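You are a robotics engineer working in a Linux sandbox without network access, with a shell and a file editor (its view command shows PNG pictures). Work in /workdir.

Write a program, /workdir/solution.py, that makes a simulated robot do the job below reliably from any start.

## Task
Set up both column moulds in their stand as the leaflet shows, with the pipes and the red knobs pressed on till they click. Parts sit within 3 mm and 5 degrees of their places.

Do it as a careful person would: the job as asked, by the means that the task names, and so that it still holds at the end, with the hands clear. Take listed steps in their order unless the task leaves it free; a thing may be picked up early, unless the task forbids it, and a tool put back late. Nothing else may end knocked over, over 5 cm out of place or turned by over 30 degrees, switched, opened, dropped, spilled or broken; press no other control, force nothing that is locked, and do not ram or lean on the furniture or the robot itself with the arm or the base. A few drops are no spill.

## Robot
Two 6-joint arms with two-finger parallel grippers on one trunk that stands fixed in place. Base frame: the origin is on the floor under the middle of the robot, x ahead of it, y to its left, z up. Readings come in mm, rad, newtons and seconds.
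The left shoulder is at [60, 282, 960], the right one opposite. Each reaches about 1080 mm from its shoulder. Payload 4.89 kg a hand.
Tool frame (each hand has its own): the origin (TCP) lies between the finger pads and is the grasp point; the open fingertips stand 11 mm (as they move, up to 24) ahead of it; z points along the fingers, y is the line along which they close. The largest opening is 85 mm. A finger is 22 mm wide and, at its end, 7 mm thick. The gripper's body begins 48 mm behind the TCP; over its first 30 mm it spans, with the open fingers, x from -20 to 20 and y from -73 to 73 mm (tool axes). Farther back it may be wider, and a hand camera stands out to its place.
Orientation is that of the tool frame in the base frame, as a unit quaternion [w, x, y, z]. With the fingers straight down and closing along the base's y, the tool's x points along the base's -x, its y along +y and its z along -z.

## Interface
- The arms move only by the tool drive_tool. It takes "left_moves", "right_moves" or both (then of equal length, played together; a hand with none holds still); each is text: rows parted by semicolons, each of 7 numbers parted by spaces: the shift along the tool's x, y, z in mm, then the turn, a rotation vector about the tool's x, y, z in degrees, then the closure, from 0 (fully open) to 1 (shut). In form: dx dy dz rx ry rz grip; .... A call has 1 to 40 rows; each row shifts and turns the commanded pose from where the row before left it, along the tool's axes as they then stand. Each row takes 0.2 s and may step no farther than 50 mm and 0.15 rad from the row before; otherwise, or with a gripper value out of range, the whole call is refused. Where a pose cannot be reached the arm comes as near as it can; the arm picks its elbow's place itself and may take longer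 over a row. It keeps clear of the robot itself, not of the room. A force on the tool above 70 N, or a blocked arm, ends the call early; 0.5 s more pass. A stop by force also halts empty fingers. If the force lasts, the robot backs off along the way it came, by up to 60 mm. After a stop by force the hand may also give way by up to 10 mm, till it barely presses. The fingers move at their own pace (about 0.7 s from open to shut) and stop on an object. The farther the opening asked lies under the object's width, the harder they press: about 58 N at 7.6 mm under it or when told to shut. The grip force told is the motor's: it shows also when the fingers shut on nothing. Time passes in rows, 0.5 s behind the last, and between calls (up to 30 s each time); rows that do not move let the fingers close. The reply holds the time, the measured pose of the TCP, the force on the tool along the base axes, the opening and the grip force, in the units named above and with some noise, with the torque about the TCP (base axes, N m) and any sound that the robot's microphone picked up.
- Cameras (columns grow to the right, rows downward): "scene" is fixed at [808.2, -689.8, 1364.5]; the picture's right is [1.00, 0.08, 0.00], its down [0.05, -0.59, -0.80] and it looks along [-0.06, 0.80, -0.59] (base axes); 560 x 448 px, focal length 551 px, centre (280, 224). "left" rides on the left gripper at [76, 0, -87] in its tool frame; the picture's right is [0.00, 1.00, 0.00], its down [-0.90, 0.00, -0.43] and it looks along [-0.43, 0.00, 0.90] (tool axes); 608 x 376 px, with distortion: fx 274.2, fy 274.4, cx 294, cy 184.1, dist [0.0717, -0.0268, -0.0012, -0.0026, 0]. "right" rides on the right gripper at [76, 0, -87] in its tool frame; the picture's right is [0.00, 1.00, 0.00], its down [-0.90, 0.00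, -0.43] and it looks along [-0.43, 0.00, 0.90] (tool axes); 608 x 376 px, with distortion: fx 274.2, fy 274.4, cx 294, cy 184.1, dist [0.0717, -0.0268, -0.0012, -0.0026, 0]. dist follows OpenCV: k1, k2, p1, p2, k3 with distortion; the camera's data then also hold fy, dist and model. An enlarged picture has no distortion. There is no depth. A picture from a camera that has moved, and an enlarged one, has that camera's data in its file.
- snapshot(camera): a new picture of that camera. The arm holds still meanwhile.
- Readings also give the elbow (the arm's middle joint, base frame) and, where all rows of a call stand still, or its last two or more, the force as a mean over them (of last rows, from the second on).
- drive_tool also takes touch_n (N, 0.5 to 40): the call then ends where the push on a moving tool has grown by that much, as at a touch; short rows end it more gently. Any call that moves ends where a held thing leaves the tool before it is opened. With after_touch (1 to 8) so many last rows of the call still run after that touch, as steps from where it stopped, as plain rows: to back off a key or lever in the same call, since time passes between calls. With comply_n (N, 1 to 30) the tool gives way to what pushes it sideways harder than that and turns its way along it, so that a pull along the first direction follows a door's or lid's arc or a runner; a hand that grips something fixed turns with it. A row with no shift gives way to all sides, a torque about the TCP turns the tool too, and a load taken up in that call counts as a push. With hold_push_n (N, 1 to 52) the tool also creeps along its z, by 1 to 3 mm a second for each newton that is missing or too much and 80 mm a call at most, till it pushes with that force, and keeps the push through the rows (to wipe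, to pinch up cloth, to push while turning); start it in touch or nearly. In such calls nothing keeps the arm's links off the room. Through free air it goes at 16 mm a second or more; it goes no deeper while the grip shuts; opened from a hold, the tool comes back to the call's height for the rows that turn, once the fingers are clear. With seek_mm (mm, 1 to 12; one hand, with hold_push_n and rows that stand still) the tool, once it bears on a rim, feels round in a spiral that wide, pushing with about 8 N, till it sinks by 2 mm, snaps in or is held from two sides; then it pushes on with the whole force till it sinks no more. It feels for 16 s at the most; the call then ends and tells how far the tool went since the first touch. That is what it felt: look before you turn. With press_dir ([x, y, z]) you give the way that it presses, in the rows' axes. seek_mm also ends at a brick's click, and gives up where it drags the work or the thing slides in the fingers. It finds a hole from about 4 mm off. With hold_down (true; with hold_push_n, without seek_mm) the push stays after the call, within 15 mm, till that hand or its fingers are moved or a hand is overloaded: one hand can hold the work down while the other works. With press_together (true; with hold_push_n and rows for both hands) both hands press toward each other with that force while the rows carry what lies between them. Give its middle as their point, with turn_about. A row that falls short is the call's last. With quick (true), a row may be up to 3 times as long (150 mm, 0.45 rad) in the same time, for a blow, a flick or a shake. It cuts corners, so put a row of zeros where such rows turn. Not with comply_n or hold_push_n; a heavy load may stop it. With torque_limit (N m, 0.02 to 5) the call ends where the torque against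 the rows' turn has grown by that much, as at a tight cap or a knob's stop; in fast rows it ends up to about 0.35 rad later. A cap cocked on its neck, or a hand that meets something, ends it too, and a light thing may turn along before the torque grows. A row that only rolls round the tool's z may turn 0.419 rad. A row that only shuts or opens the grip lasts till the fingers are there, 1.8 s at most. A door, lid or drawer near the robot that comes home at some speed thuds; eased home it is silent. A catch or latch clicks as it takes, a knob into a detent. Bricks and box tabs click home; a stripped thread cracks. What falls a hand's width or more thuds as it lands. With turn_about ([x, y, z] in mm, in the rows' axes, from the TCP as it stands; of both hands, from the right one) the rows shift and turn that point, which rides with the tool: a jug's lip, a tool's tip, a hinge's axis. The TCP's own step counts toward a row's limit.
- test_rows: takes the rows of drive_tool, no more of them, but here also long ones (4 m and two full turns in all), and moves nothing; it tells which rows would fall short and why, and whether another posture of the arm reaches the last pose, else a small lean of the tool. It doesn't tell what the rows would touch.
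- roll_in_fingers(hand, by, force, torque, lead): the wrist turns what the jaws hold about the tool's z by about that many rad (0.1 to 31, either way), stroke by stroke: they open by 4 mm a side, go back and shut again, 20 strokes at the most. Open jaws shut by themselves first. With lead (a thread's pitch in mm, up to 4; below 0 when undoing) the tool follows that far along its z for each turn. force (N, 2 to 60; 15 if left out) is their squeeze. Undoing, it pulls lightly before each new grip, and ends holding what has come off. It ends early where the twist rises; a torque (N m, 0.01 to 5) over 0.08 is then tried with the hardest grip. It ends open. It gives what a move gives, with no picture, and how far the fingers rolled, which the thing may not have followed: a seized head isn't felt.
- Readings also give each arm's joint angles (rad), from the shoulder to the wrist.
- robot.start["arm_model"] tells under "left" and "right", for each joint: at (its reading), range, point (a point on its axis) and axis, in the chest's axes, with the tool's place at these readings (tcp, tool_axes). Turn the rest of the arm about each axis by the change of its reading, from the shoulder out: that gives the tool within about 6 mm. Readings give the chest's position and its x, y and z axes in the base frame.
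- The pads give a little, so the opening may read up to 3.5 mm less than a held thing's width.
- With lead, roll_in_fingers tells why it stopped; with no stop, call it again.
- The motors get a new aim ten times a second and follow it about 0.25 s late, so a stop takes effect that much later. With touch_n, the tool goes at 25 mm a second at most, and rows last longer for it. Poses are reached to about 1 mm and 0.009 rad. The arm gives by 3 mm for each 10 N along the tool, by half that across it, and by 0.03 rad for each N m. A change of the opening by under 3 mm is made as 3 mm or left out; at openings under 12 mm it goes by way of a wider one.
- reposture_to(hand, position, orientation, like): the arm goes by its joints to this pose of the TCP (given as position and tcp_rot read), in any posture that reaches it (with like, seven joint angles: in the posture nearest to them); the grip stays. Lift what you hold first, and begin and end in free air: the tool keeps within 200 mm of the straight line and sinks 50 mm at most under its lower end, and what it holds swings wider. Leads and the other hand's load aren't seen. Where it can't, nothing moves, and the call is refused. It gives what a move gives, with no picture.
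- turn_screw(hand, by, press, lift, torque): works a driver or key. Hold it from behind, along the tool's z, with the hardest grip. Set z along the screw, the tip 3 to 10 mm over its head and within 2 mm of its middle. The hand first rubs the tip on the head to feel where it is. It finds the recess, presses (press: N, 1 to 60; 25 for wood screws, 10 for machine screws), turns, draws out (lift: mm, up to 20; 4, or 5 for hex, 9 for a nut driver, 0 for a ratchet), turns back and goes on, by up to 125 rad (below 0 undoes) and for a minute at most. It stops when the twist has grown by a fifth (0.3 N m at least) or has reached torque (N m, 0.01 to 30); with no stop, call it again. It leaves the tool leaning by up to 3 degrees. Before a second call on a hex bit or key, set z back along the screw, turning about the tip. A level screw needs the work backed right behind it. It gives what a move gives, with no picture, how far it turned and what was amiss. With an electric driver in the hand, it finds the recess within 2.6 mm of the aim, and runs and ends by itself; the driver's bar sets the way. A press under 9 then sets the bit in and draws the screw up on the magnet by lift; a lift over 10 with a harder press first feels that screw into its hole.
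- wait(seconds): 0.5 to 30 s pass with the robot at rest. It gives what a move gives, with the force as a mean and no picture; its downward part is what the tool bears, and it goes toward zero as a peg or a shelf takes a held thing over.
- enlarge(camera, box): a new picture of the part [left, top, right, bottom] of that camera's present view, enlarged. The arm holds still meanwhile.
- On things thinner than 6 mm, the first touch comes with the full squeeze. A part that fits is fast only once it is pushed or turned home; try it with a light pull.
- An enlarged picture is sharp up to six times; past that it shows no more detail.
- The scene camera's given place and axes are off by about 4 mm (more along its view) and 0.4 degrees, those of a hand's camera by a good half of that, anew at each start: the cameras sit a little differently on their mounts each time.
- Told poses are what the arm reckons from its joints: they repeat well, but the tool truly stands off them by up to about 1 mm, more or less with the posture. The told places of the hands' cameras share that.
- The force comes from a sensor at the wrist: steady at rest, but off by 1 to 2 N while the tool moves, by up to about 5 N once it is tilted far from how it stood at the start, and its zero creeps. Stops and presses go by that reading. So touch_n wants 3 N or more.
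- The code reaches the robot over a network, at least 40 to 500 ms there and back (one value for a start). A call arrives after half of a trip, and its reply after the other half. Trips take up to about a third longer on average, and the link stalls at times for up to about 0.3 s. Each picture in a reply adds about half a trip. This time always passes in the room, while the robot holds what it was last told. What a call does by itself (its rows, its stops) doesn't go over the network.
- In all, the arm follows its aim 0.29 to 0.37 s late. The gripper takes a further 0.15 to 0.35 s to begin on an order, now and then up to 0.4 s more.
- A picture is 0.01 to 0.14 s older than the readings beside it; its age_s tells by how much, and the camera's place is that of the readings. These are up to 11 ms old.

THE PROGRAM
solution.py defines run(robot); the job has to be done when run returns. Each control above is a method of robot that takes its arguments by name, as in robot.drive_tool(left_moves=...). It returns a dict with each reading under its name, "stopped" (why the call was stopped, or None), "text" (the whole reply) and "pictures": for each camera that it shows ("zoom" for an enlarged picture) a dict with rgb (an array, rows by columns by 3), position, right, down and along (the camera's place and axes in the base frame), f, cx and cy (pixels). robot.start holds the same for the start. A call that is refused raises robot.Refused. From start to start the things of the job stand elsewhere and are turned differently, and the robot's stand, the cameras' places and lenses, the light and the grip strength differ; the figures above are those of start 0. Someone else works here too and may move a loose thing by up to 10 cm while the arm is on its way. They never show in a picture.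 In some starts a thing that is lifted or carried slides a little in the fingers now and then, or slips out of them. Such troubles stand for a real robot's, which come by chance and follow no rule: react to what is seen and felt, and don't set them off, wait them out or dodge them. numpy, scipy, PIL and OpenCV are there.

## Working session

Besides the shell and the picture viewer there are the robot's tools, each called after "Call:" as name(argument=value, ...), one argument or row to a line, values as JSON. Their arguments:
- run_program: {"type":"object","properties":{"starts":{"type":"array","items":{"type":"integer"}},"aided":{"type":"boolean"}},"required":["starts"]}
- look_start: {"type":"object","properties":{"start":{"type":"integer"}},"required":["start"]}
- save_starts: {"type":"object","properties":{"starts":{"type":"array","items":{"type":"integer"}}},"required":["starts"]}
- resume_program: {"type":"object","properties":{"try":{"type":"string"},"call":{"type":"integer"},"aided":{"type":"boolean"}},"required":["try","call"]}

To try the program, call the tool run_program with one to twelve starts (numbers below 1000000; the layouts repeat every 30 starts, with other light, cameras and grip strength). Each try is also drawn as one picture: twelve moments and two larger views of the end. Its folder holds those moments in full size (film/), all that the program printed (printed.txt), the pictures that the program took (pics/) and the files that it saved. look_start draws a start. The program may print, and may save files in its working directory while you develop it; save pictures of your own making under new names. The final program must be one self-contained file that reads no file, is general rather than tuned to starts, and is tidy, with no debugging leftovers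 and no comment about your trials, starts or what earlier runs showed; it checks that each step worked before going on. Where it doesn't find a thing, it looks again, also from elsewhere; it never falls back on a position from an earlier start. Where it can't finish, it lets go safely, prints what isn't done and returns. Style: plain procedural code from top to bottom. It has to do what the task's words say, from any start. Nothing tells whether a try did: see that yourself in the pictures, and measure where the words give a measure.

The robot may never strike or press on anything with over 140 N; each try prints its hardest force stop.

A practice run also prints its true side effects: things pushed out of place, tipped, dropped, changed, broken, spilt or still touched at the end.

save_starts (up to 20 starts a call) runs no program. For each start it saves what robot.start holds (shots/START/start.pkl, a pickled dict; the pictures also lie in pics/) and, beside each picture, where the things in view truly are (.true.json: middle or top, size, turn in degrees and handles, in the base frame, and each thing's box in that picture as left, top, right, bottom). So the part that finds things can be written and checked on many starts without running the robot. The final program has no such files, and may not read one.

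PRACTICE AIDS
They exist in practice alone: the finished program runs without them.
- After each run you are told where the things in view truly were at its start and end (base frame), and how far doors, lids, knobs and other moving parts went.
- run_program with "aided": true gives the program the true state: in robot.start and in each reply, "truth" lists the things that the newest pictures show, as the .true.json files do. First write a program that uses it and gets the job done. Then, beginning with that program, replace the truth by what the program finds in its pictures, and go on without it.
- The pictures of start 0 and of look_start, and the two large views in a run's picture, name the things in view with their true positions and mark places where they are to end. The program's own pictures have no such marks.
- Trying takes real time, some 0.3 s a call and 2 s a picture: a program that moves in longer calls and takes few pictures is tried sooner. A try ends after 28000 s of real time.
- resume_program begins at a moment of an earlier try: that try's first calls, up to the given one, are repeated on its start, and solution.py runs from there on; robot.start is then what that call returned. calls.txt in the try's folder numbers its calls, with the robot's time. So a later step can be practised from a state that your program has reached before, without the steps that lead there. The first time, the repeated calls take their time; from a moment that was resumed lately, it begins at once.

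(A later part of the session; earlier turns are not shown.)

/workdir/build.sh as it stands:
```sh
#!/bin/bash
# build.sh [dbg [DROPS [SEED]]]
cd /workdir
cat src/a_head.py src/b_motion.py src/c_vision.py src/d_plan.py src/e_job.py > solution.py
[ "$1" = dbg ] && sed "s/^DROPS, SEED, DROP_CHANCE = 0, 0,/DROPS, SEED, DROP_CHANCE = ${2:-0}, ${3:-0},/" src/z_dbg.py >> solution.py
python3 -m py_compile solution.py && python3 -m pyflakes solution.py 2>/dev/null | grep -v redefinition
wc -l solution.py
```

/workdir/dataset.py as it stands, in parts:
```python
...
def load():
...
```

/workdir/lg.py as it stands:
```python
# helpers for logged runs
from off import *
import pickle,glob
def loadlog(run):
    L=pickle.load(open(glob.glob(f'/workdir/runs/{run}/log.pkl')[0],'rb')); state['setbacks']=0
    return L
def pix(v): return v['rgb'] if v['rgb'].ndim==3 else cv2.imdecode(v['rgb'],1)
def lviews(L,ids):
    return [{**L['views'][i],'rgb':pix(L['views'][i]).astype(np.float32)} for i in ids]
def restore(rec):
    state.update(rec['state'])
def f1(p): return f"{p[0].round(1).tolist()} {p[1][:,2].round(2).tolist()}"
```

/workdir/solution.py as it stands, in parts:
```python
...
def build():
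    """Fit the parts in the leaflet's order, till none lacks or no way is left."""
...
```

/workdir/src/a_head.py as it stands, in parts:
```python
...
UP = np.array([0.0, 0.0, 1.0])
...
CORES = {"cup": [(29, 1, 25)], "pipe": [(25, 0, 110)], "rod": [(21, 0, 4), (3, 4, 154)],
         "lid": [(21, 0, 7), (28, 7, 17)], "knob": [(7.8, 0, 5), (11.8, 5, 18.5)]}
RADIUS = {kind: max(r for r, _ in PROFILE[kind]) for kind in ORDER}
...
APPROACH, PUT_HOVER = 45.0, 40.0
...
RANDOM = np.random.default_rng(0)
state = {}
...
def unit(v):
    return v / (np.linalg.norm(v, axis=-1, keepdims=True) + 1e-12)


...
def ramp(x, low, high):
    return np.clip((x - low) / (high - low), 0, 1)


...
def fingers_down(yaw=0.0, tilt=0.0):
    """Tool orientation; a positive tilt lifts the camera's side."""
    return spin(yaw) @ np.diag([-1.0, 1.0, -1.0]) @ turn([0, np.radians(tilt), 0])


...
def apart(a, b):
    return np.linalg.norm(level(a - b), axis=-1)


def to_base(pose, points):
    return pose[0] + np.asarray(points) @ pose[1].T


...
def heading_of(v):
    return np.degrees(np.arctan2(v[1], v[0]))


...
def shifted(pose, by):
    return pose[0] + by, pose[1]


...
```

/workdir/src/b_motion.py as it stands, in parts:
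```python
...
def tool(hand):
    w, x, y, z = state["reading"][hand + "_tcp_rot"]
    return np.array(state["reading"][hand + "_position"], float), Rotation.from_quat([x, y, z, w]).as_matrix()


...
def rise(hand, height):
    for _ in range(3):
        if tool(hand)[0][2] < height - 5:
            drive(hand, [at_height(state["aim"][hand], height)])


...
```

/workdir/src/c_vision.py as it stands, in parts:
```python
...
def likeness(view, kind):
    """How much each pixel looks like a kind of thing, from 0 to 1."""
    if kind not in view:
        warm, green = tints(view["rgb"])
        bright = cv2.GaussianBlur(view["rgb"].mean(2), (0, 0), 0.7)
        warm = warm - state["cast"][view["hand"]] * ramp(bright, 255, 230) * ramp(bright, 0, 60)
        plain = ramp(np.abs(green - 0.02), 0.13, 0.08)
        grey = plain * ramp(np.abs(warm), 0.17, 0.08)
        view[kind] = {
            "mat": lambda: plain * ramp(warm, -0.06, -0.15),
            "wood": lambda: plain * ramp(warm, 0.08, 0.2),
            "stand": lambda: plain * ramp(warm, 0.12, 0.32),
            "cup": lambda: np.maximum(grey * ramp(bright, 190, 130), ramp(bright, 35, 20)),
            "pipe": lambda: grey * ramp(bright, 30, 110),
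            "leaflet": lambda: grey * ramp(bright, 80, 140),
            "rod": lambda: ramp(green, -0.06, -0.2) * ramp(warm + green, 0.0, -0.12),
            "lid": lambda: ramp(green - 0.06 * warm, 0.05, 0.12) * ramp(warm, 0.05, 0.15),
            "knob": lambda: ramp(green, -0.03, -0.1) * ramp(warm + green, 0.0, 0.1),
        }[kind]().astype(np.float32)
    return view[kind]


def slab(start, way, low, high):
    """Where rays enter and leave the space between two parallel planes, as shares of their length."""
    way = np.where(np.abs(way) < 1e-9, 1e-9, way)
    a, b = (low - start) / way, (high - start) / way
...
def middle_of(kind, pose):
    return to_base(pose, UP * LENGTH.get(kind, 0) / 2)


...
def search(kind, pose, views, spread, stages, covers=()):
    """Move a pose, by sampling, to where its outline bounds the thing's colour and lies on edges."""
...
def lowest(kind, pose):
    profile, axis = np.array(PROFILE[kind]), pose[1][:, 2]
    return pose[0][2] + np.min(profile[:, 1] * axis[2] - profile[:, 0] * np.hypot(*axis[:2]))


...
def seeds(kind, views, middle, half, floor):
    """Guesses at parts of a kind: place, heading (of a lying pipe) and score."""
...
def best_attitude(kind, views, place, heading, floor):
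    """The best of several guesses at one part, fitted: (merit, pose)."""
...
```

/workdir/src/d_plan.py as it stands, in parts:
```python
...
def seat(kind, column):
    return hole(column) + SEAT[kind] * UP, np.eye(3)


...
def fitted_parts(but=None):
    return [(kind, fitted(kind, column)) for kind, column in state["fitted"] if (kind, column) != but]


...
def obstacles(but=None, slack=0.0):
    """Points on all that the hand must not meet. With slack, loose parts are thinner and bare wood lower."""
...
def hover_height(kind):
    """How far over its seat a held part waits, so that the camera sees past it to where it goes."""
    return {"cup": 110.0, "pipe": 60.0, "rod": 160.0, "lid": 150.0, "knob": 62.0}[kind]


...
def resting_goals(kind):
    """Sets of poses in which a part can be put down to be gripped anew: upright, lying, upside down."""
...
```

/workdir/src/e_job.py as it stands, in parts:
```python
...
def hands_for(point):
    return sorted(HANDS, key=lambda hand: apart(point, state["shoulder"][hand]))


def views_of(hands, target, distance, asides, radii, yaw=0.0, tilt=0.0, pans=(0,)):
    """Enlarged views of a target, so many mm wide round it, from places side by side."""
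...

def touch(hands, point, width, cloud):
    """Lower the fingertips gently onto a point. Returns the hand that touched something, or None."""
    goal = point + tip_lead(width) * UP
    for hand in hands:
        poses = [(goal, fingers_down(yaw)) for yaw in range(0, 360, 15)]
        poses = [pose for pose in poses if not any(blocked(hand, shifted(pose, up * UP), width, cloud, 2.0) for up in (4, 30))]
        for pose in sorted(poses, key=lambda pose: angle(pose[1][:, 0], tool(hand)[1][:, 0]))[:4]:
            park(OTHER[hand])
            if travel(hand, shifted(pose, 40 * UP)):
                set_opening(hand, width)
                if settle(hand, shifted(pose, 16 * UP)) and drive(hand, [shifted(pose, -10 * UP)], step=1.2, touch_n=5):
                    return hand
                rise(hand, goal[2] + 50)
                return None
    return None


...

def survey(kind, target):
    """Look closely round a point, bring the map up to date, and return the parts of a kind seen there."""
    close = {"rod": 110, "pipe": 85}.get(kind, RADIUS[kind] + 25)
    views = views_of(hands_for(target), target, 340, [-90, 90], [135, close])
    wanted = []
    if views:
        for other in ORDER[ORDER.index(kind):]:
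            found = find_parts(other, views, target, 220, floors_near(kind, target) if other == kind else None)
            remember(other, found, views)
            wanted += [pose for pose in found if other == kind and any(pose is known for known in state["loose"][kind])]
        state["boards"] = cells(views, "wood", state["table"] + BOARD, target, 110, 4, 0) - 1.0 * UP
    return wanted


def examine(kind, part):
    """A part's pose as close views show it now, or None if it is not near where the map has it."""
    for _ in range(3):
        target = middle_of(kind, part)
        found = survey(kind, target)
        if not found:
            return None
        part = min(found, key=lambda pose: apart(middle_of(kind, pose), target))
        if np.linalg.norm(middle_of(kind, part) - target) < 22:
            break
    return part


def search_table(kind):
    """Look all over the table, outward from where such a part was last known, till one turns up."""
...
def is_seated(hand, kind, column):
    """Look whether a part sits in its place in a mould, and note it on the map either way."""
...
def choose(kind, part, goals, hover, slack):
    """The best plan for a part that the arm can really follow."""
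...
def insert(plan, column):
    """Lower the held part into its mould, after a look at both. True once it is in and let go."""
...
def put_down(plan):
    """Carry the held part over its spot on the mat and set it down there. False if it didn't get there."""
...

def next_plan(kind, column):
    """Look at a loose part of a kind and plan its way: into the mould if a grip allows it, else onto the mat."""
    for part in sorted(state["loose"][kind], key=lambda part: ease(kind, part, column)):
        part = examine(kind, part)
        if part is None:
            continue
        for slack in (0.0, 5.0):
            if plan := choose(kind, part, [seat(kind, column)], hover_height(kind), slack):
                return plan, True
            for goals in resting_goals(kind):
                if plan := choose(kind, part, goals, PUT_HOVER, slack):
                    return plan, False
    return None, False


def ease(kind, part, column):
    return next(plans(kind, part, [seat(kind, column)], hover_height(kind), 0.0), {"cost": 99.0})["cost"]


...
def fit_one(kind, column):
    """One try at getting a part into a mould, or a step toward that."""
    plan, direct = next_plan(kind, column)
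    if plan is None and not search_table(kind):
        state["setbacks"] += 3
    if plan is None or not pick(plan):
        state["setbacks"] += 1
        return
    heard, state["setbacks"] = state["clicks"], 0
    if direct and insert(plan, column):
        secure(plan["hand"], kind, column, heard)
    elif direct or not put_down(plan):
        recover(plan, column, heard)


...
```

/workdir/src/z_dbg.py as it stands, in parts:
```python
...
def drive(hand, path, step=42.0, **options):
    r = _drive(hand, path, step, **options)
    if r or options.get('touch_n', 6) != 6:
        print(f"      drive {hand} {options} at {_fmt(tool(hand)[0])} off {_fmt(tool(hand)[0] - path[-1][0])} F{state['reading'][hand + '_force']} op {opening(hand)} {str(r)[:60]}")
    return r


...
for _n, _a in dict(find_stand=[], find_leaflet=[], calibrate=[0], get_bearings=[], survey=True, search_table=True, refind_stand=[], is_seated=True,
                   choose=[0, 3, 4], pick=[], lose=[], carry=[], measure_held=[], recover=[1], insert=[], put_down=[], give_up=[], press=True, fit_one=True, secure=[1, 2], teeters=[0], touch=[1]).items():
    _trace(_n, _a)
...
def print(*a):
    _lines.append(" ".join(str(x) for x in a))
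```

```bash
cd /workdir; cat > t19.py <<'E'
# seed score/rank and merit of the true part in logged surveys: t19.py KIND RUNS
from lg import *
import sys
NAME=dict(cup='end cup',pipe='column pipe',rod='pull rod',lid='guide lid',knob='pull knob')
kind=sys.argv[1]
for f in sorted(sum([glob.glob(f'/workdir/runs/{p}/log.pkl') for p in sys.argv[2].split(',')],[])):
    run=f.split('/')[-2]; L=loadlog(run); out=[]
    for k,r in enumerate(L['finds']):
        if r['half']!=220 or not r['floors'] or r['kind']!=kind or len(out)>6: continue
        tr=[t for i in r['views'] for t in (L['views'][i]['truth'] or []) if t['name']==NAME[kind]]
        restore(r); fit_=[middle_of(kind,p) for o,p in fitted_parts() if o==kind]
        tr=[t for t in tr if np.linalg.norm((t['centre']-r['middle'])[:2])<30 and all(np.linalg.norm(t['centre']-f)>10 for f in fit_)]
        if not tr: continue
        t=min(tr,key=lambda t:np.linalg.norm(t['centre']-r['middle']))
        if t['centre'][2]>(790 if kind!='rod' else 840): continue
        vs=lviews(L,r['views']); sd=seeds(kind,vs,r['middle'],220,r['floors'][0])
        mine=[(i,s) for i,s in enumerate(sd) if apart(s[0],np.array(t['centre']))<20]
        if mine:
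            m,p=best_attitude(kind,vs[1::2],mine[0][1][0],mine[0][1][1],r['floors'][0])
            out.append(f"{mine[0][0]}:{mine[0][1][2]:.2f}/{m:.2f}")
        else: out.append('NOSEED')
    print(run[:3],run[9:],' '.join(out),flush=True)
E
time python3 t19.py lid '020_*,021_*'
```

```text
020 14 0:0.66/1.22 0:0.63/1.23
020 15 0:0.66/1.19 0:0.67/1.23
020 16 0:0.46/1.03 0:0.75/1.16 0:0.70/1.23
020 18 0:0.66/1.19 0:0.65/1.20
020 30 1:0.65/1.22 0:0.66/1.21
020 33 0:0.67/1.20 0:0.76/1.22 0:0.80/1.12
020 37 1:0.67/1.20 0:0.66/1.22 0:0.76/1.08 0:0.70/1.22
020 4 1:0.65/1.11 0:0.61/0.93 0:0.54/1.16 0:0.72/1.23
020 9 1:0.65/1.16 0:0.74/1.20
021 31 0:0.65/1.22 0:0.66/1.23
021 33 0:0.66/1.19 0:0.75/1.22
021 35 1:0.67/1.17 0:0.67/1.15
021 36 0:0.60/1.20 0:0.52/1.04 0:0.52/1.05 0:0.70/1.21
021 38 0:0.64/1.14 1:0.65/1.21 1:0.66/1.19 0:0.67/1.19
021 40 0:0.66/1.20 1:0.46/1.14 0:0.77/1.23 0:0.75/1.24
021 41 0:0.38/1.11 NOSEED NOSEED NOSEED 3:0.15/0.27 1:0.21/0.86 2:0.22/0.40
021 42 0:0.66/1.21 0:0.67/1.18
real	0m52.172s
user	0m49.184s
sys	0m2.020s
```

```bash
cd /workdir; python3 - <<'E'
p='src/c_vision.py'; s=open(p).read()
s=s.replace('''            "lid": lambda: ramp(green - 0.06 * warm, 0.05, 0.12) * ramp(warm, 0.05, 0.15),
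''','''            "lid": lambda: ramp(green - 0.06 * warm - 0.1 * clipped, 0.05, 0.12) * ramp(warm, 0.05, 0.15),
''')
s=s.replace('''        plain = ramp(np.abs(green - 0.02), 0.13, 0.08)
''','''        clipped = ramp(cv2.GaussianBlur(view["rgb"][..., 0], (0, 0), 0.7), 235, 252)
        plain = ramp(np.abs(green - 0.02), 0.13, 0.08)
''')
open(p,'w').write(s)
E
python3 t19.py lid '020_*,021_*'; python3 - <<'E'
import sys; sys.path.insert(0,'/workdir')
from lg import *
L=loadlog('021_start41')
r=L['finds'][59]; restore(r); views=lviews(L,r['views'])
v=views[1]['rgb']; print(v[120:240:12,330].round(), v[300,100:600:60].round())
Image.fromarray(np.vstack([np.hstack([(likeness(v,k)*255).astype(np.uint8) for v in views[:2]]) for k in ('lid','wood')])).save('tmp/b.png')
E
```

```text
020 14 0:0.60/1.21 0:0.54/1.14
020 15 0:0.66/1.19 0:0.67/1.23
020 16 0:0.42/0.87 0:0.52/0.96 0:0.65/1.14
020 18 0:0.66/1.19 0:0.55/1.15
020 30 1:0.56/1.07 0:0.56/1.16
020 33 0:0.67/1.21 0:0.76/1.22 0:0.80/1.12
020 37 0:0.66/1.20 0:0.59/1.20 0:0.76/1.08 0:0.70/1.22
020 4 1:0.53/0.93 0:0.52/0.84 0:0.37/1.09 0:0.70/1.21
020 9 1:0.63/1.15 0:0.74/1.20
021 31 0:0.64/1.21 0:0.63/1.20
021 33 0:0.66/1.19 0:0.75/1.22
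021 35 0:0.66/1.17 0:0.64/1.15
021 36 0:0.54/1.10 0:0.51/1.02 0:0.52/1.02 0:0.69/1.21
021 38 0:0.56/1.07 1:0.54/1.12 0:0.61/1.17 0:0.62/1.11
021 40 0:0.49/1.10 1:0.51/1.10 0:0.77/1.23 0:0.75/1.24
021 41 0:0.53/1.05 0:0.31/0.34 0:0.34/0.31 0:0.33/0.33 0:0.34/0.31 0:0.35/0.34 0:0.35/0.33
021 42 0:0.66/1.21 0:0.67/1.18
[[255. 255. 255.]
 [252. 187.  51.]
 [219. 180. 143.]
 [195. 163. 130.]
 [183. 151. 120.]
 [183. 150. 121.]
 [183. 149. 123.]
 [212. 166.  60.]
 [255. 255. 178.]
 [208. 172. 138.]] [[255. 244. 193.]
 [251. 250. 195.]
 [255. 248. 193.]
 [255. 240. 185.]
 [255. 243. 186.]
 [255. 250. 190.]
 [255. 251. 192.]
 [255. 255. 202.]
 [251. 249. 193.]]
```

View /workdir/tmp/b.png

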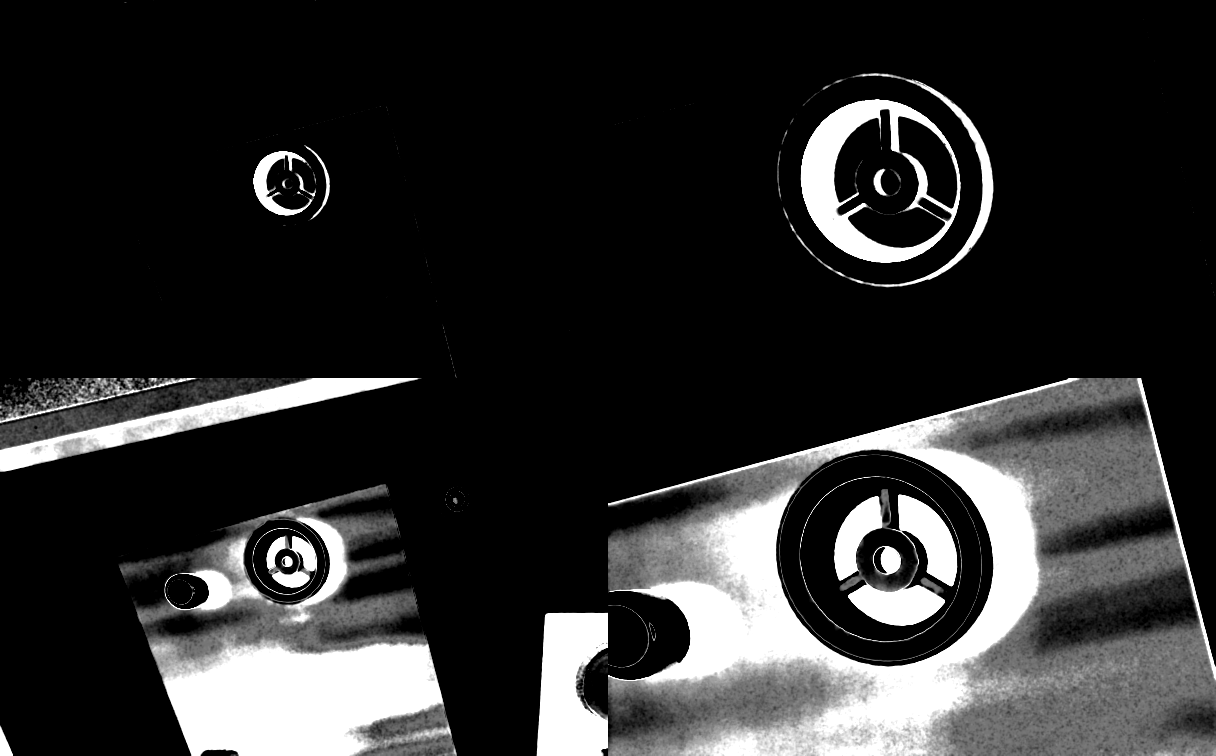

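```bash
cd /workdir; python3 - <<'E'
p='src/c_vision.py'; s=open(p).read()
s=s.replace('''        }[kind]().astype(np.float32)
    return view[kind]
''','''        }[kind]().astype(np.float32)
        if kind == "lid":
            size = int(view["f"] / 60) * 2 + 1
            closed = cv2.morphologyEx(view[kind], cv2.MORPH_CLOSE, cv2.getStructuringElement(cv2.MORPH_ELLIPSE, (size, size)))
            view[kind] = np.maximum(view[kind], closed * clipped)
    return view[kind]
''')
s=s.replace('''    """How much each pixel looks like a kind of thing, from 0 to 1."""''','''    """How much each pixel looks like a kind of thing, from 0 to 1. Glare between yellow pixels counts as lid."""''')
open(p,'w').write(s)
E
python3 t19.py lid '020_*,021_*'; python3 - <<'E'
import sys; sys.path.insert(0,'/workdir')
from lg import *
L=loadlog('021_start41')
r=L['finds'][59]; restore(r); views=lviews(L,r['views'])
Image.fromarray(np.vstack([np.hstack([(likeness(v,'lid')*255).astype(np.uint8) for v in vs]) for vs in (views[:2],views[2:])])).save('tmp/b.png')
E
```

```text
020 14 0:0.66/1.22 0:0.64/1.23
020 15 0:0.66/1.19 0:0.67/1.23
020 16 0:0.64/1.07 0:0.78/1.16 0:0.70/1.23
020 18 0:0.66/1.19 0:0.64/1.20
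020 30 1:0.65/1.22 0:0.65/1.20
020 33 0:0.67/1.20 0:0.76/1.22 0:0.80/1.12
020 37 0:0.66/1.20 0:0.64/1.21 0:0.76/1.08 0:0.70/1.22
020 4 1:0.63/1.12 0:0.61/0.93 0:0.54/1.12 0:0.71/1.22
020 9 1:0.65/1.16 0:0.74/1.20
021 31 0:0.65/1.21 0:0.64/1.21
021 33 0:0.66/1.19 0:0.75/1.22
021 35 1:0.67/1.17 0:0.67/1.15
021 36 0:0.62/1.19 0:0.57/1.09 0:0.53/1.05 0:0.70/1.21
021 38 0:0.62/1.19 1:0.62/1.21 1:0.62/1.17 0:0.64/1.17
021 40 0:0.66/1.20 1:0.61/1.24 0:0.77/1.23 0:0.75/1.24
021 41 0:0.62/1.17 0:0.52/1.06 0:0.58/1.05 0:0.55/1.04 0:0.58/1.02 0:0.58/1.08 0:0.58/1.06
021 42 0:0.66/1.21 0:0.67/1.18
```

View /workdir/tmp/b.png

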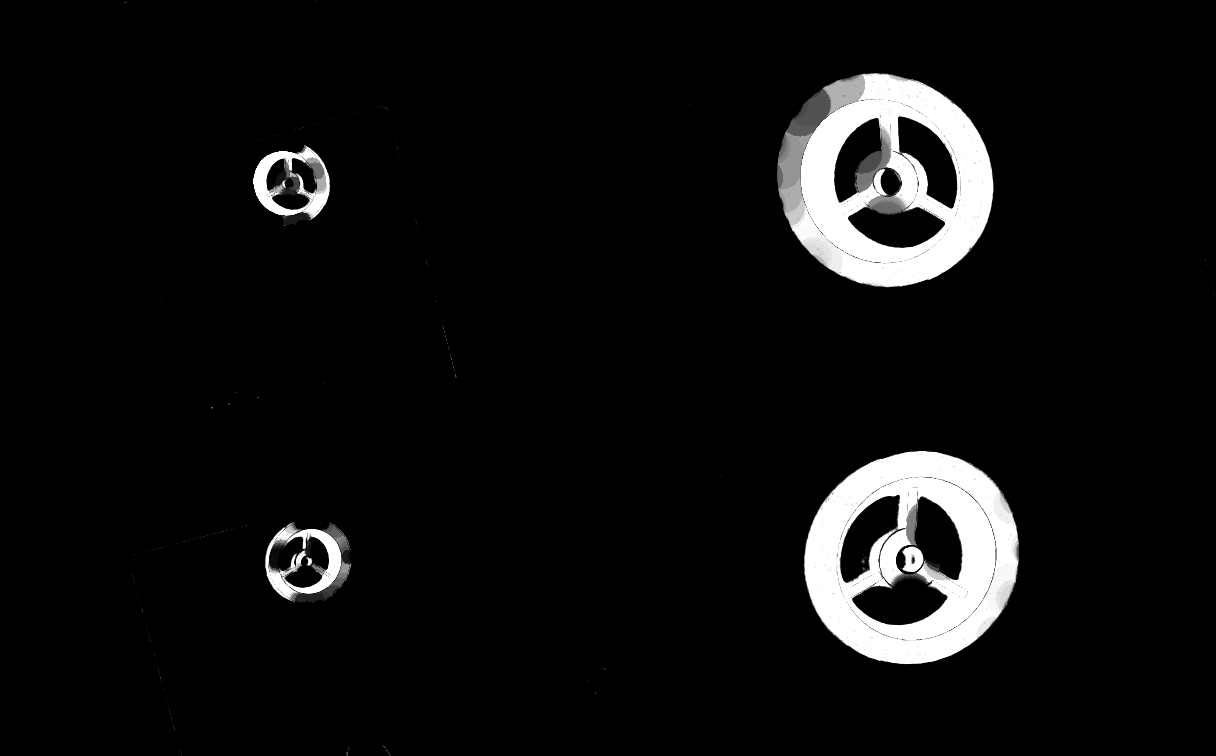

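```bash
cd /workdir; python3 - <<'E'
import glob,re
for f in sorted(glob.glob('runs/0[12][0-9]_*/trace.txt')):
    L=open(f).read().split('\n'); inj=False; kind=None; out=[]
    for i,l in enumerate(L):
        m=re.search(r'choose\((\w+),.*-> plan',l)
        if m: kind=m.group(1); inj=False; last=''
        if 'injected' in l or '(test hand)' in l: inj=True
        if 'drive' in l and 'left the tool' in l: last=re.search(r'at (\[.*?\])',l).group(1)
        if re.search(r' lose\(',l) and not inj:
            nxt=next((x for x in L[i:] if re.search(r'survey\(%s.*-> \[<'%kind,x) or 'is_seated(' in x and 'True' in x),'')
            out.append(f"{kind} {last} => {re.sub(r'.*-> ','',nxt)[:44]}")
    if out: print(f[5:-10],' | '.join(out))
E
for k in cup pipe rod knob; do echo $k; python3 t19.py $k '021_*'; done
```

```text
015_start5 rod [444.8,-112.6,1034.1] => [<[494.5,-151.0,762.2] z[-0.51,-0.86,-0.02]>
016_start5 cup [504.9,-28.0,809.3] => [<[506.3,-26.4,747.3] z[-0.0,0.0,1.0]>] [2s] | rod [459.6,-326.4,1063.6] => [<[473.6,-182.7,749.0] z[-0.0,-0.0,1.0]>,<[4
016_start8 rod [450.7,-105.8,1042.2] => [<[480.4,-154.9,748.5] z[-0.0,0.0,1.0]>] [2s
018_start2 cup [676.4,45.6,833.8] => True [0s] | pipe [660.9,220.2,844.9] => [<[697.9,214.6,763.8] z[-0.36,0.93,0.1]>] [1
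018_start6 cup [540.9,117.7,805.7] => True [0s] | lid [530.7,81.4,981.5] => [<[524.7,27.8,735.8] z[0.0,0.0,1.0]>] [2s]
019_start2 pipe [698.6,460.6,907.4] => True [0s]
020_start33 lid [496.9,-93.2,1030.1] => [<[347.7,-91.7,746.9] z[0.01,0.33,0.94]>] [1
cup
021 31 1:0.83/1.23 0:0.82/1.16
021 33 0:0.83/1.18 0:0.84/1.17
021 35 1:0.83/1.19 0:0.84/1.12
021 36 0:0.76/1.10 0:0.80/1.04
021 38 0:0.84/1.19 1:0.84/1.21
021 40 1:0.83/1.21 0:0.84/1.20
021 41 0:0.82/1.10 0:0.87/0.93 0:0.86/1.02 2:0.61/0.82
021 42 1:0.79/1.18 0:0.85/1.18
pipe
021 31 2:0.43/0.18 2:0.43/0.16 3:0.43/0.15 2:0.41/0.17
021 33 5:0.78/0.79 4:0.76/0.79 5:0.79/0.81 2:0.42/0.17
021 35 5:0.76/0.86 4:0.76/0.85 5:0.67/0.86 2:0.42/0.18
021 36 4:0.72/0.81 2:0.46/0.18 2:0.46/0.07
021 38 5:0.72/0.84 4:0.76/0.81 5:0.72/0.87 2:0.46/0.19
021 40 4:0.87/0.78 5:0.77/0.77 4:0.86/0.78 2:0.46/0.14
021 41 4:0.86/0.90 4:0.77/0.77 4:0.76/0.78 2:0.46/0.33
021 42 4:0.76/0.86 5:0.74/0.84 5:0.75/0.84 2:0.40/0.19
rod
021 31 NOSEED 0:0.70/1.05
021 33 0:0.63/1.28 1:0.62/1.24 0:0.63/1.25 NOSEED 0:0.69/1.02
021 35 0:0.68/1.14
021 36 1:0.60/1.13 0:0.62/1.01
021 38 0:0.66/1.30 0:0.64/1.22
021 40 0:0.65/1.16 NOSEED NOSEED 0:0.69/1.23
021 41 1:0.65/1.18 0:0.67/1.21
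021 42 0:0.65/1.22 0:0.66/1.23 NOSEED 0:0.71/1.03 NOSEED 0:0.73/0.95
knob
021 31 0:0.88/0.97 0:0.90/0.97 0:0.89/0.98 0:0.95/0.85 0:0.95/0.87 0:0.95/0.86 0:0.94/0.84
021 33 0:0.89/0.94 0:0.89/0.96 0:0.94/0.87 0:0.93/0.85 0:0.93/0.86 0:0.93/0.87 0:0.94/0.85
021 35 1:0.88/0.94 0:0.87/0.96
021 36 1:0.84/0.94 0:0.76/0.94
021 38 1:0.88/0.97 0:0.81/0.98
021 40 0:0.75/0.95 0:0.71/0.95
021 41 
021 42 0:0.86/0.97 0:0.86/0.96
```

```bash
cd /workdir; python3 - <<'E'
p='src/c_vision.py'; s=open(p).read()
s=s.replace('''        plain = ramp(np.abs(green - 0.02), 0.13, 0.08)
''','''        plain = ramp(np.abs(green - 0.02) - 0.06 * clipped, 0.13, 0.08)
''')
open(p,'w').write(s)
p='src/e_job.py'; s=open(p).read()
def sub(a,b):
    global s
    assert s.count(a)==1,a
    s=s.replace(a,b)
sub('''def touch(hands, point, width, cloud):''','''def touch(hands, point, width, cloud, yaws=range(0, 360, 15)):''')
sub('''        poses = [(goal, fingers_down(yaw)) for yaw in range(0, 360, 15)]
''','''        poses = [(goal, fingers_down(yaw)) for yaw in yaws]
''')
sub('''def survey(kind, target):
    """Look closely round a point, bring the map up to date, and return the parts of a kind seen there."""
    close = {"rod": 110, "pipe": 85}.get(kind, RADIUS[kind] + 25)
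    views = views_of(hands_for(target), target, 340, [-90, 90], [135, close])
''','''def survey(kind, target, aslant):
    """Look closely round a point, bring the map up to date, and return the parts of a kind seen there."""
    close = {"rod": 110, "pipe": 85}.get(kind, RADIUS[kind] + 25)
    yaw, tilt = RANDOM.uniform([-70, -20], [70, 0]) * aslant
    views = views_of(hands_for(target), target, 340, [-90, 90], [135, close], yaw, tilt)
''')
sub('''        found = survey(kind, target)
        if not found:
''','''        found = survey(kind, target, state["setbacks"] % 2) or survey(kind, target, True)
        if not found:
''')
old=s[s.index('def next_plan(kind, column):'):s.index('def ease(')]
sub(old,'''def roll_clear(kind, part):
    """Roll a lying part under the fingertips, a little way off what it rests against."""
    if kind == "rod" or abs(part[1][2, 2]) > 0.4:
        return False
    _, low, high = CORES[kind][-1]
    middle, cloud = to_base(part, (low + high) / 2 * UP), obstacles(part)
    walls, across = cKDTree(cloud[cloud[:, 2] > lowest(kind, part) + 5]), unit(np.cross(part[1][:, 2], UP))
    away = max((across, -across), key=lambda way: walls.query(middle + 30 * way)[0])
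    for behind in (7, 0):
        top = middle + RADIUS[kind] * UP - behind * away
        if hand := touch(hands_for(top), top, 3.0, cloud, heading_of(away) + np.array([0, 180, 15, -15, 165, 195])):
            drive(hand, [shifted(state["aim"][hand], 2 * (behind + 8) * away)], step=2, hold_push_n=4)
            state["aim"][hand] = tool(hand)
            rise(hand, top[2] + 90)
            return True
    return False


def plan_for(kind, part, column):
    """A part's way: into the mould if a grip allows it, else onto the mat to be gripped anew."""
    for slack in (0.0, 5.0):
        if plan := choose(kind, part, [seat(kind, column)], hover_height(kind), slack):
            return dict(plan, direct=True)
        for goals in resting_goals(kind):
            if plan := choose(kind, part, goals, PUT_HOVER, slack):
                return dict(plan, direct=False)
    return None


def next_plan(kind, column):
    """Look at the loose parts of a kind till one has a plan. Failing that, free one or search for one."""
    stuck = None
    for part in sorted(state["loose"][kind], key=lambda part: ease(kind, part, column)):
        if part := examine(kind, part):
            if plan := plan_for(kind, part, column):
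                return plan
            stuck = part
    if not (stuck and roll_clear(kind, stuck)) and not search_table(kind):
        state["setbacks"] += 3
    return None


''')
sub('''    plan, direct = next_plan(kind, column)
    if plan is None and not search_table(kind):
        state["setbacks"] += 3
''','''    plan = next_plan(kind, column)
''')
sub('''    if direct and insert(plan, column):''','''    if plan["direct"] and insert(plan, column):''')
sub('''    elif direct or not put_down(plan):''','''    elif plan["direct"] or not put_down(plan):''')
open(p,'w').write(s)
p='src/z_dbg.py'; s=open(p).read()
sub("teeters=[0],","teeters=[0], roll_clear=True,")
open(p,'w').write(s)
E
grep -n "" runs/021_start33/calls.txt | awk -F'[: ]+' '{print}' | grep -n -m3 -E " 11(9[0-9])\.[0-9]" ; head -5 runs/021_start33/calls.txt; grep -n -E "\b1159\.[0-9]" runs/021_start31/calls.txt | head -3
```

```text
665:665:665 1191.1 s drive_tool
666:666:666 1191.5 s enlarge
667:667:667 1192.0 s enlarge
1 1.9 s drive_tool
2 3.9 s drive_tool
3 4.3 s test_rows
4 7.5 s drive_tool
5 7.8 s test_rows
606:606 1159.3 s enlarge
```

```bash
cd /workdir; cat > mkresume.py <<'E'
# mkresume.py RUN [find index] : debug build that goes on with build() from a logged state
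import sys,pickle,base64,os,numpy as np
os.system('./build.sh dbg')
L=pickle.load(open(f'runs/{sys.argv[1]}/log.pkl','rb'))
st=L['finds'][int(sys.argv[2])]['state'] if len(sys.argv)>2 else L['state']
s0=pickle.load(open('shots/0/start.pkl','rb'))
pics={h:{**{k:s0['pictures'][h][k] for k in('f','cx','cy')},'rgb':np.zeros((376,608,0))} for h in('left','right')}
blob=base64.b64encode(pickle.dumps((st,pics,{k:s0[k] for k in('arm_model','chest position')}))).decode()
open('solution.py','a').write(f'''

import base64
_st, _pics, _more = pickle.loads(base64.b64decode("{blob}"))
_run2 = run


def get_bearings():
    state.update({{k: v for k, v in _st.items() if k != "aim"}})
    return True


def steady_pipes():
    pass


def run(robot):
    robot.start["pictures"] = _pics
    robot.start.update(_more)
    _run2(robot)
''')
E
python3 mkresume.py 021_start31
```

```text
1836 solution.py
```

Call:
resume_program(
  try="021_start31",
  call=606,
  aided=true,
)

```text
start 31: the program ran to its end; ended at 1429 s after 117 calls; force stops 0; side effects: none; picture: runs/022_start31/film.png
truly, at the start (base frame, mm): column stand middle [493.0, 41.0, 750.0], turned -3.0 degrees; end cup middle [384.0, 407.0, 761.0], turned -98.0 degrees; pull rod middle [429.0, -259.0, 826.0], turned 44.0 degrees; guide lid middle [317.0, -84.0, 749.0], turned -10.0 degrees; end cup middle [443.0, 257.0, 761.0], turned 73.0 degrees; pull rod middle [528.0, -228.0, 826.0], turned -77.0 degrees; guide lid middle [439.0, -181.0, 758.0], turned 17.0 degrees; column pipe middle [505.0, 410.0, 774.0], turned 170.0 degrees; pull knob middle [547.0, -168.0, 760.0], turned 78.0 degrees; column pipe middle [672.0, 211.0, 765.0], turned 172.0 degrees; pull knob middle [360.0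, -268.0, 760.0], turned 103.0 degrees; face cloth middle [611.0, -507.0, 760.0], its own corners [[631.0, -433.0, 745.0], [555.0, -496.0, 743.0], [589.0, -650.0, 743.0], [708.0, -446.0, 745.0]], 35% lying open; rod board middle [434.0, -197.0, 744.0], turned -77.0 degrees; pipe board middle [428.0, 349.0, 744.0], turned -98.0 degrees; column mould leaflet middle [758.0, -27.0, 873.0], turned -97.0 degrees
truly, at the end (base frame, mm): column stand middle [493.0, 41.0, 750.0], turned -3.0 degrees; end cup middle [545.0, 38.0, 760.0], turned -125.0 degrees; pull rod middle [442.0, 43.0, 829.0], turned -113.0 degrees; guide lid middle [442.0, 43.0, 864.0], turned 40.0 degrees; end cup middle [441.0, 44.0, 760.0], turned 66.0 degrees; pull rod middle [546.0, 39.0, 829.0], turned -66.0 degrees; guide lid middle [546.0, 39.0, 864.0], turned 15.0 degrees; column pipe middle [545.0, 38.0, 807.0], turned 139.0 degrees; pull knob middle [442.0, 43.0, 906.0], turned 107.0 degrees; column pipe middle [441.0, 44.0, 807.0], turned 134.0 degrees; pull knob middle [546.0, 39.0, 906.0], turned 109.0 degrees; face cloth middle [611.0, -507.0, 760.0], its own corners [[631.0, -433.0, 745.0], [555.0, -496.0, 743.0], [589.0, -650.0, 743.0], [708.0, -446.0, 745.0]], 35% lying open; pipe board middle [428.0, 349.0, 744.0], turned -98.0 degrees
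cpu 52s rss 144 Both moulds are set up. | carry! insert! lose! put_down!
```

```bash
cd /workdir; grep -v "choose.*None" runs/022_start31/trace.txt | cut -c1-200 | head -50
```

```text
1176  survey(knob,[642.8,-87.5,752.3],0) -> [<[642.5,-76.5,751.2] z[0.0,-0.99,0.16]>] [5s]
      drive right {'touch_n': 5} at [649.9,-88.7,787.7] off [0.4,-0.6,8.5] F[0.7, 0.5, 1.6] op 3.1 stopped in row 19 (right hand): the force on the tool change
1203   touch([649.5,-88.1,765.1]) -> right [0s]
1210  roll_clear(knob,<[642.5,-76.5,751.2] z[0.0,-0.99,0.16]>) -> True [0s]
1210 fit_one(knob,1) -> None [14s]
1220  survey(knob,[642.5,-87.3,753.0],1) -> [<[626.9,-76.5,753.4] z[-0.05,-1.0,-0.01]>] [7s]
1220  choose(knob,62.00,0.00) -> plan(right knob c16.2 w36.0 g<[620.5,-101.1,772.6] z[0.25,0.5,-0.83]> held<[11.3,-0.0,29.8] z[-0.87,-0.0,-0.5]> put<[426.4,28.6,919.4] z[0.61,0.61,-0.5]>) [0s]
      #0 pick knob [v8] at [626.4,-77.7,753.3] d[-0.6,-1.2,-0.2] a0.1 sup 0.93 merit 0.94
1245  pick() -> True [0s]
      drive right {} at [617.1,-100.2,805.5] off [190.7,-128.8,-175.9] F[0.3, 2.1, 0.4] op 15.1 stopped in row 5 (right hand): the held thing left the tool;
1248   carry() -> False [0s]
1248  insert() -> False [0s]
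1251   lose() -> <[623.1,-86.9,740.3] z[0.0,0.0,1.0]> [0s]
1251  recover(1) -> None [0s]
1251 fit_one(knob,1) -> None [8s]
1262  survey(knob,[623.1,-86.9,751.3],0) -> [<[636.1,-56.4,761.8] z[-0.0,0.0,-1.0]>] [8s]
1278  survey(knob,[636.1,-56.4,750.8],0) -> [<[635.8,-56.5,763.2] z[0.0,-0.0,-1.0]>] [8s]
1278  choose(knob,40.00,0.00) -> plan(right knob c40.3 w32.0 g<[625.7,-69.5,766.7] z[0.43,0.56,-0.71]> held<[9.2,0.0,14.1] z[-0.71,-0.0,0.71]> put<[539.9,228.1,770.8] z[0.61,-0.35,-0.71]>) [1s]
      #1 pick knob [v17] at [634.4,-58.0,763.2] d[-1.5,-1.6,-0.0] a0.2 sup 0.88 merit 0.95
1306  pick() -> True [0s]
1314   carry() -> True [0s]
      #2 measure_held knob [v18] at [544.6,224.0,792.2] d[0.4,-1.7,-1.1] a0.7 sup 0.72 merit 0.67
      #3 measure_held knob [v18] at [544.5,224.0,792.2] d[0.3,-1.6,6.9] a0.7 sup 0.75 merit 0.69
1314   measure_held() -> True [0s]
      drive right {'touch_n': 4} at [540.4,228.0,771.0] off [0.3,-0.0,8.1] F[0.4, 1.9, 1.7] op 22.4 stopped in row 29 (right hand): the force on the tool change
1325  put_down() -> True [0s]
1325 fit_one(knob,1) -> None [18s]
1341  survey(knob,[553.9,218.8,752.7],0) -> [<[544.6,225.8,753.3] z[0.87,-0.5,-0.02]>] [8s]
1341  choose(knob,62.00,0.00) -> plan(left knob c11.5 w42.0 g<[565.4,213.9,769.5] z[-0.51,0.29,-0.81]> held<[9.8,0.0,27.2] z[-0.82,-0.0,-0.57]> put<[428.9,54.6,918.4] z[0.58,-0.58,-0.57]>) [0s]
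      #4 pick knob [v23] at [545.1,225.2,753.2] d[0.6,-0.6,-0.2] a0.1 sup 0.90 merit 0.87
1366  pick() -> True [0s]
1372   carry() -> True [0s]
      #5 measure_held knob [v26] at [440.1,41.5,957.2] d[-0.7,-0.3,0.4] a0.4 sup 0.92 merit 0.89
      #6 measure_held knob [v26] at [440.3,41.6,957.2] d[-0.5,-0.2,8.4] a0.5 sup 0.91 merit 0.87
1372   measure_held() -> True [0s]
      #7 track_stand stand [v24,v25] at [492.5,39.5,759.7] d[0.0,0.0,0.0] a0.0 sup 0.00 merit 0.00
      #8 track_part rod [v25] at [442.3,42.9,752.2] d[-0.0,0.7,-0.2] a0.4 sup 0.96 merit 0.00
      #9 track_part lid [v25] at [440.9,44.7,856.0] d[-0.8,1.5,-0.4] a0.2 sup 0.96 merit 1.17
      drive left {'touch_n': 4} at [430.6,56.0,920.3] off [-0.5,0.4,5.3] F[-1.6, -1.6, 3.8] op 23.7 stopped in row 14 (left hand): the force on the tool changed
1390  insert() -> True [1s]
      drive left {'touch_n': 5} at [442.9,43.3,942.6] off [0.7,-0.2,11.7] F[-0.6, 0.5, 3.1] op 2.9 stopped in row 16 (left hand): the force on the tool changed
1402    touch([442.2,43.5,916.7]) -> left [0s]
       1410.3 heard: snap
      drive left {} at [441.8,43.5,978.7] off [-2.1,0.8,-13.0] F[-0.4, 0.2, 1.5] op 2.1 stopped in row 3 (left hand): the held thing left the tool; 
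1413   press(left,knob,1,[15,24,32,39,45,51]) -> None [0s]
      #10 track_stand stand [v27,v29] at [492.7,40.6,759.7] d[0.2,1.1,-0.0] a0.0 sup 0.85 merit 0.00
      #11 is_seated knob [v28,v30] at [441.5,42.3,897.1] d[0.6,-1.2,2.4] a0.5 sup 0.91 merit 0.91
1423   is_seated(left,knob,1) -> True [0s]
1423  secure(knob,1) -> None [1s]
1423 fit_one(knob,1) -> None [10s]
```

```bash
cd /workdir; ./build.sh dbg; rm -f runs/01[5689]_*/log.pkl; df -h /workdir | tail -1
```

```text
1836 solution.py
/dev/vda        252G  6.6G   75G   9% /
```

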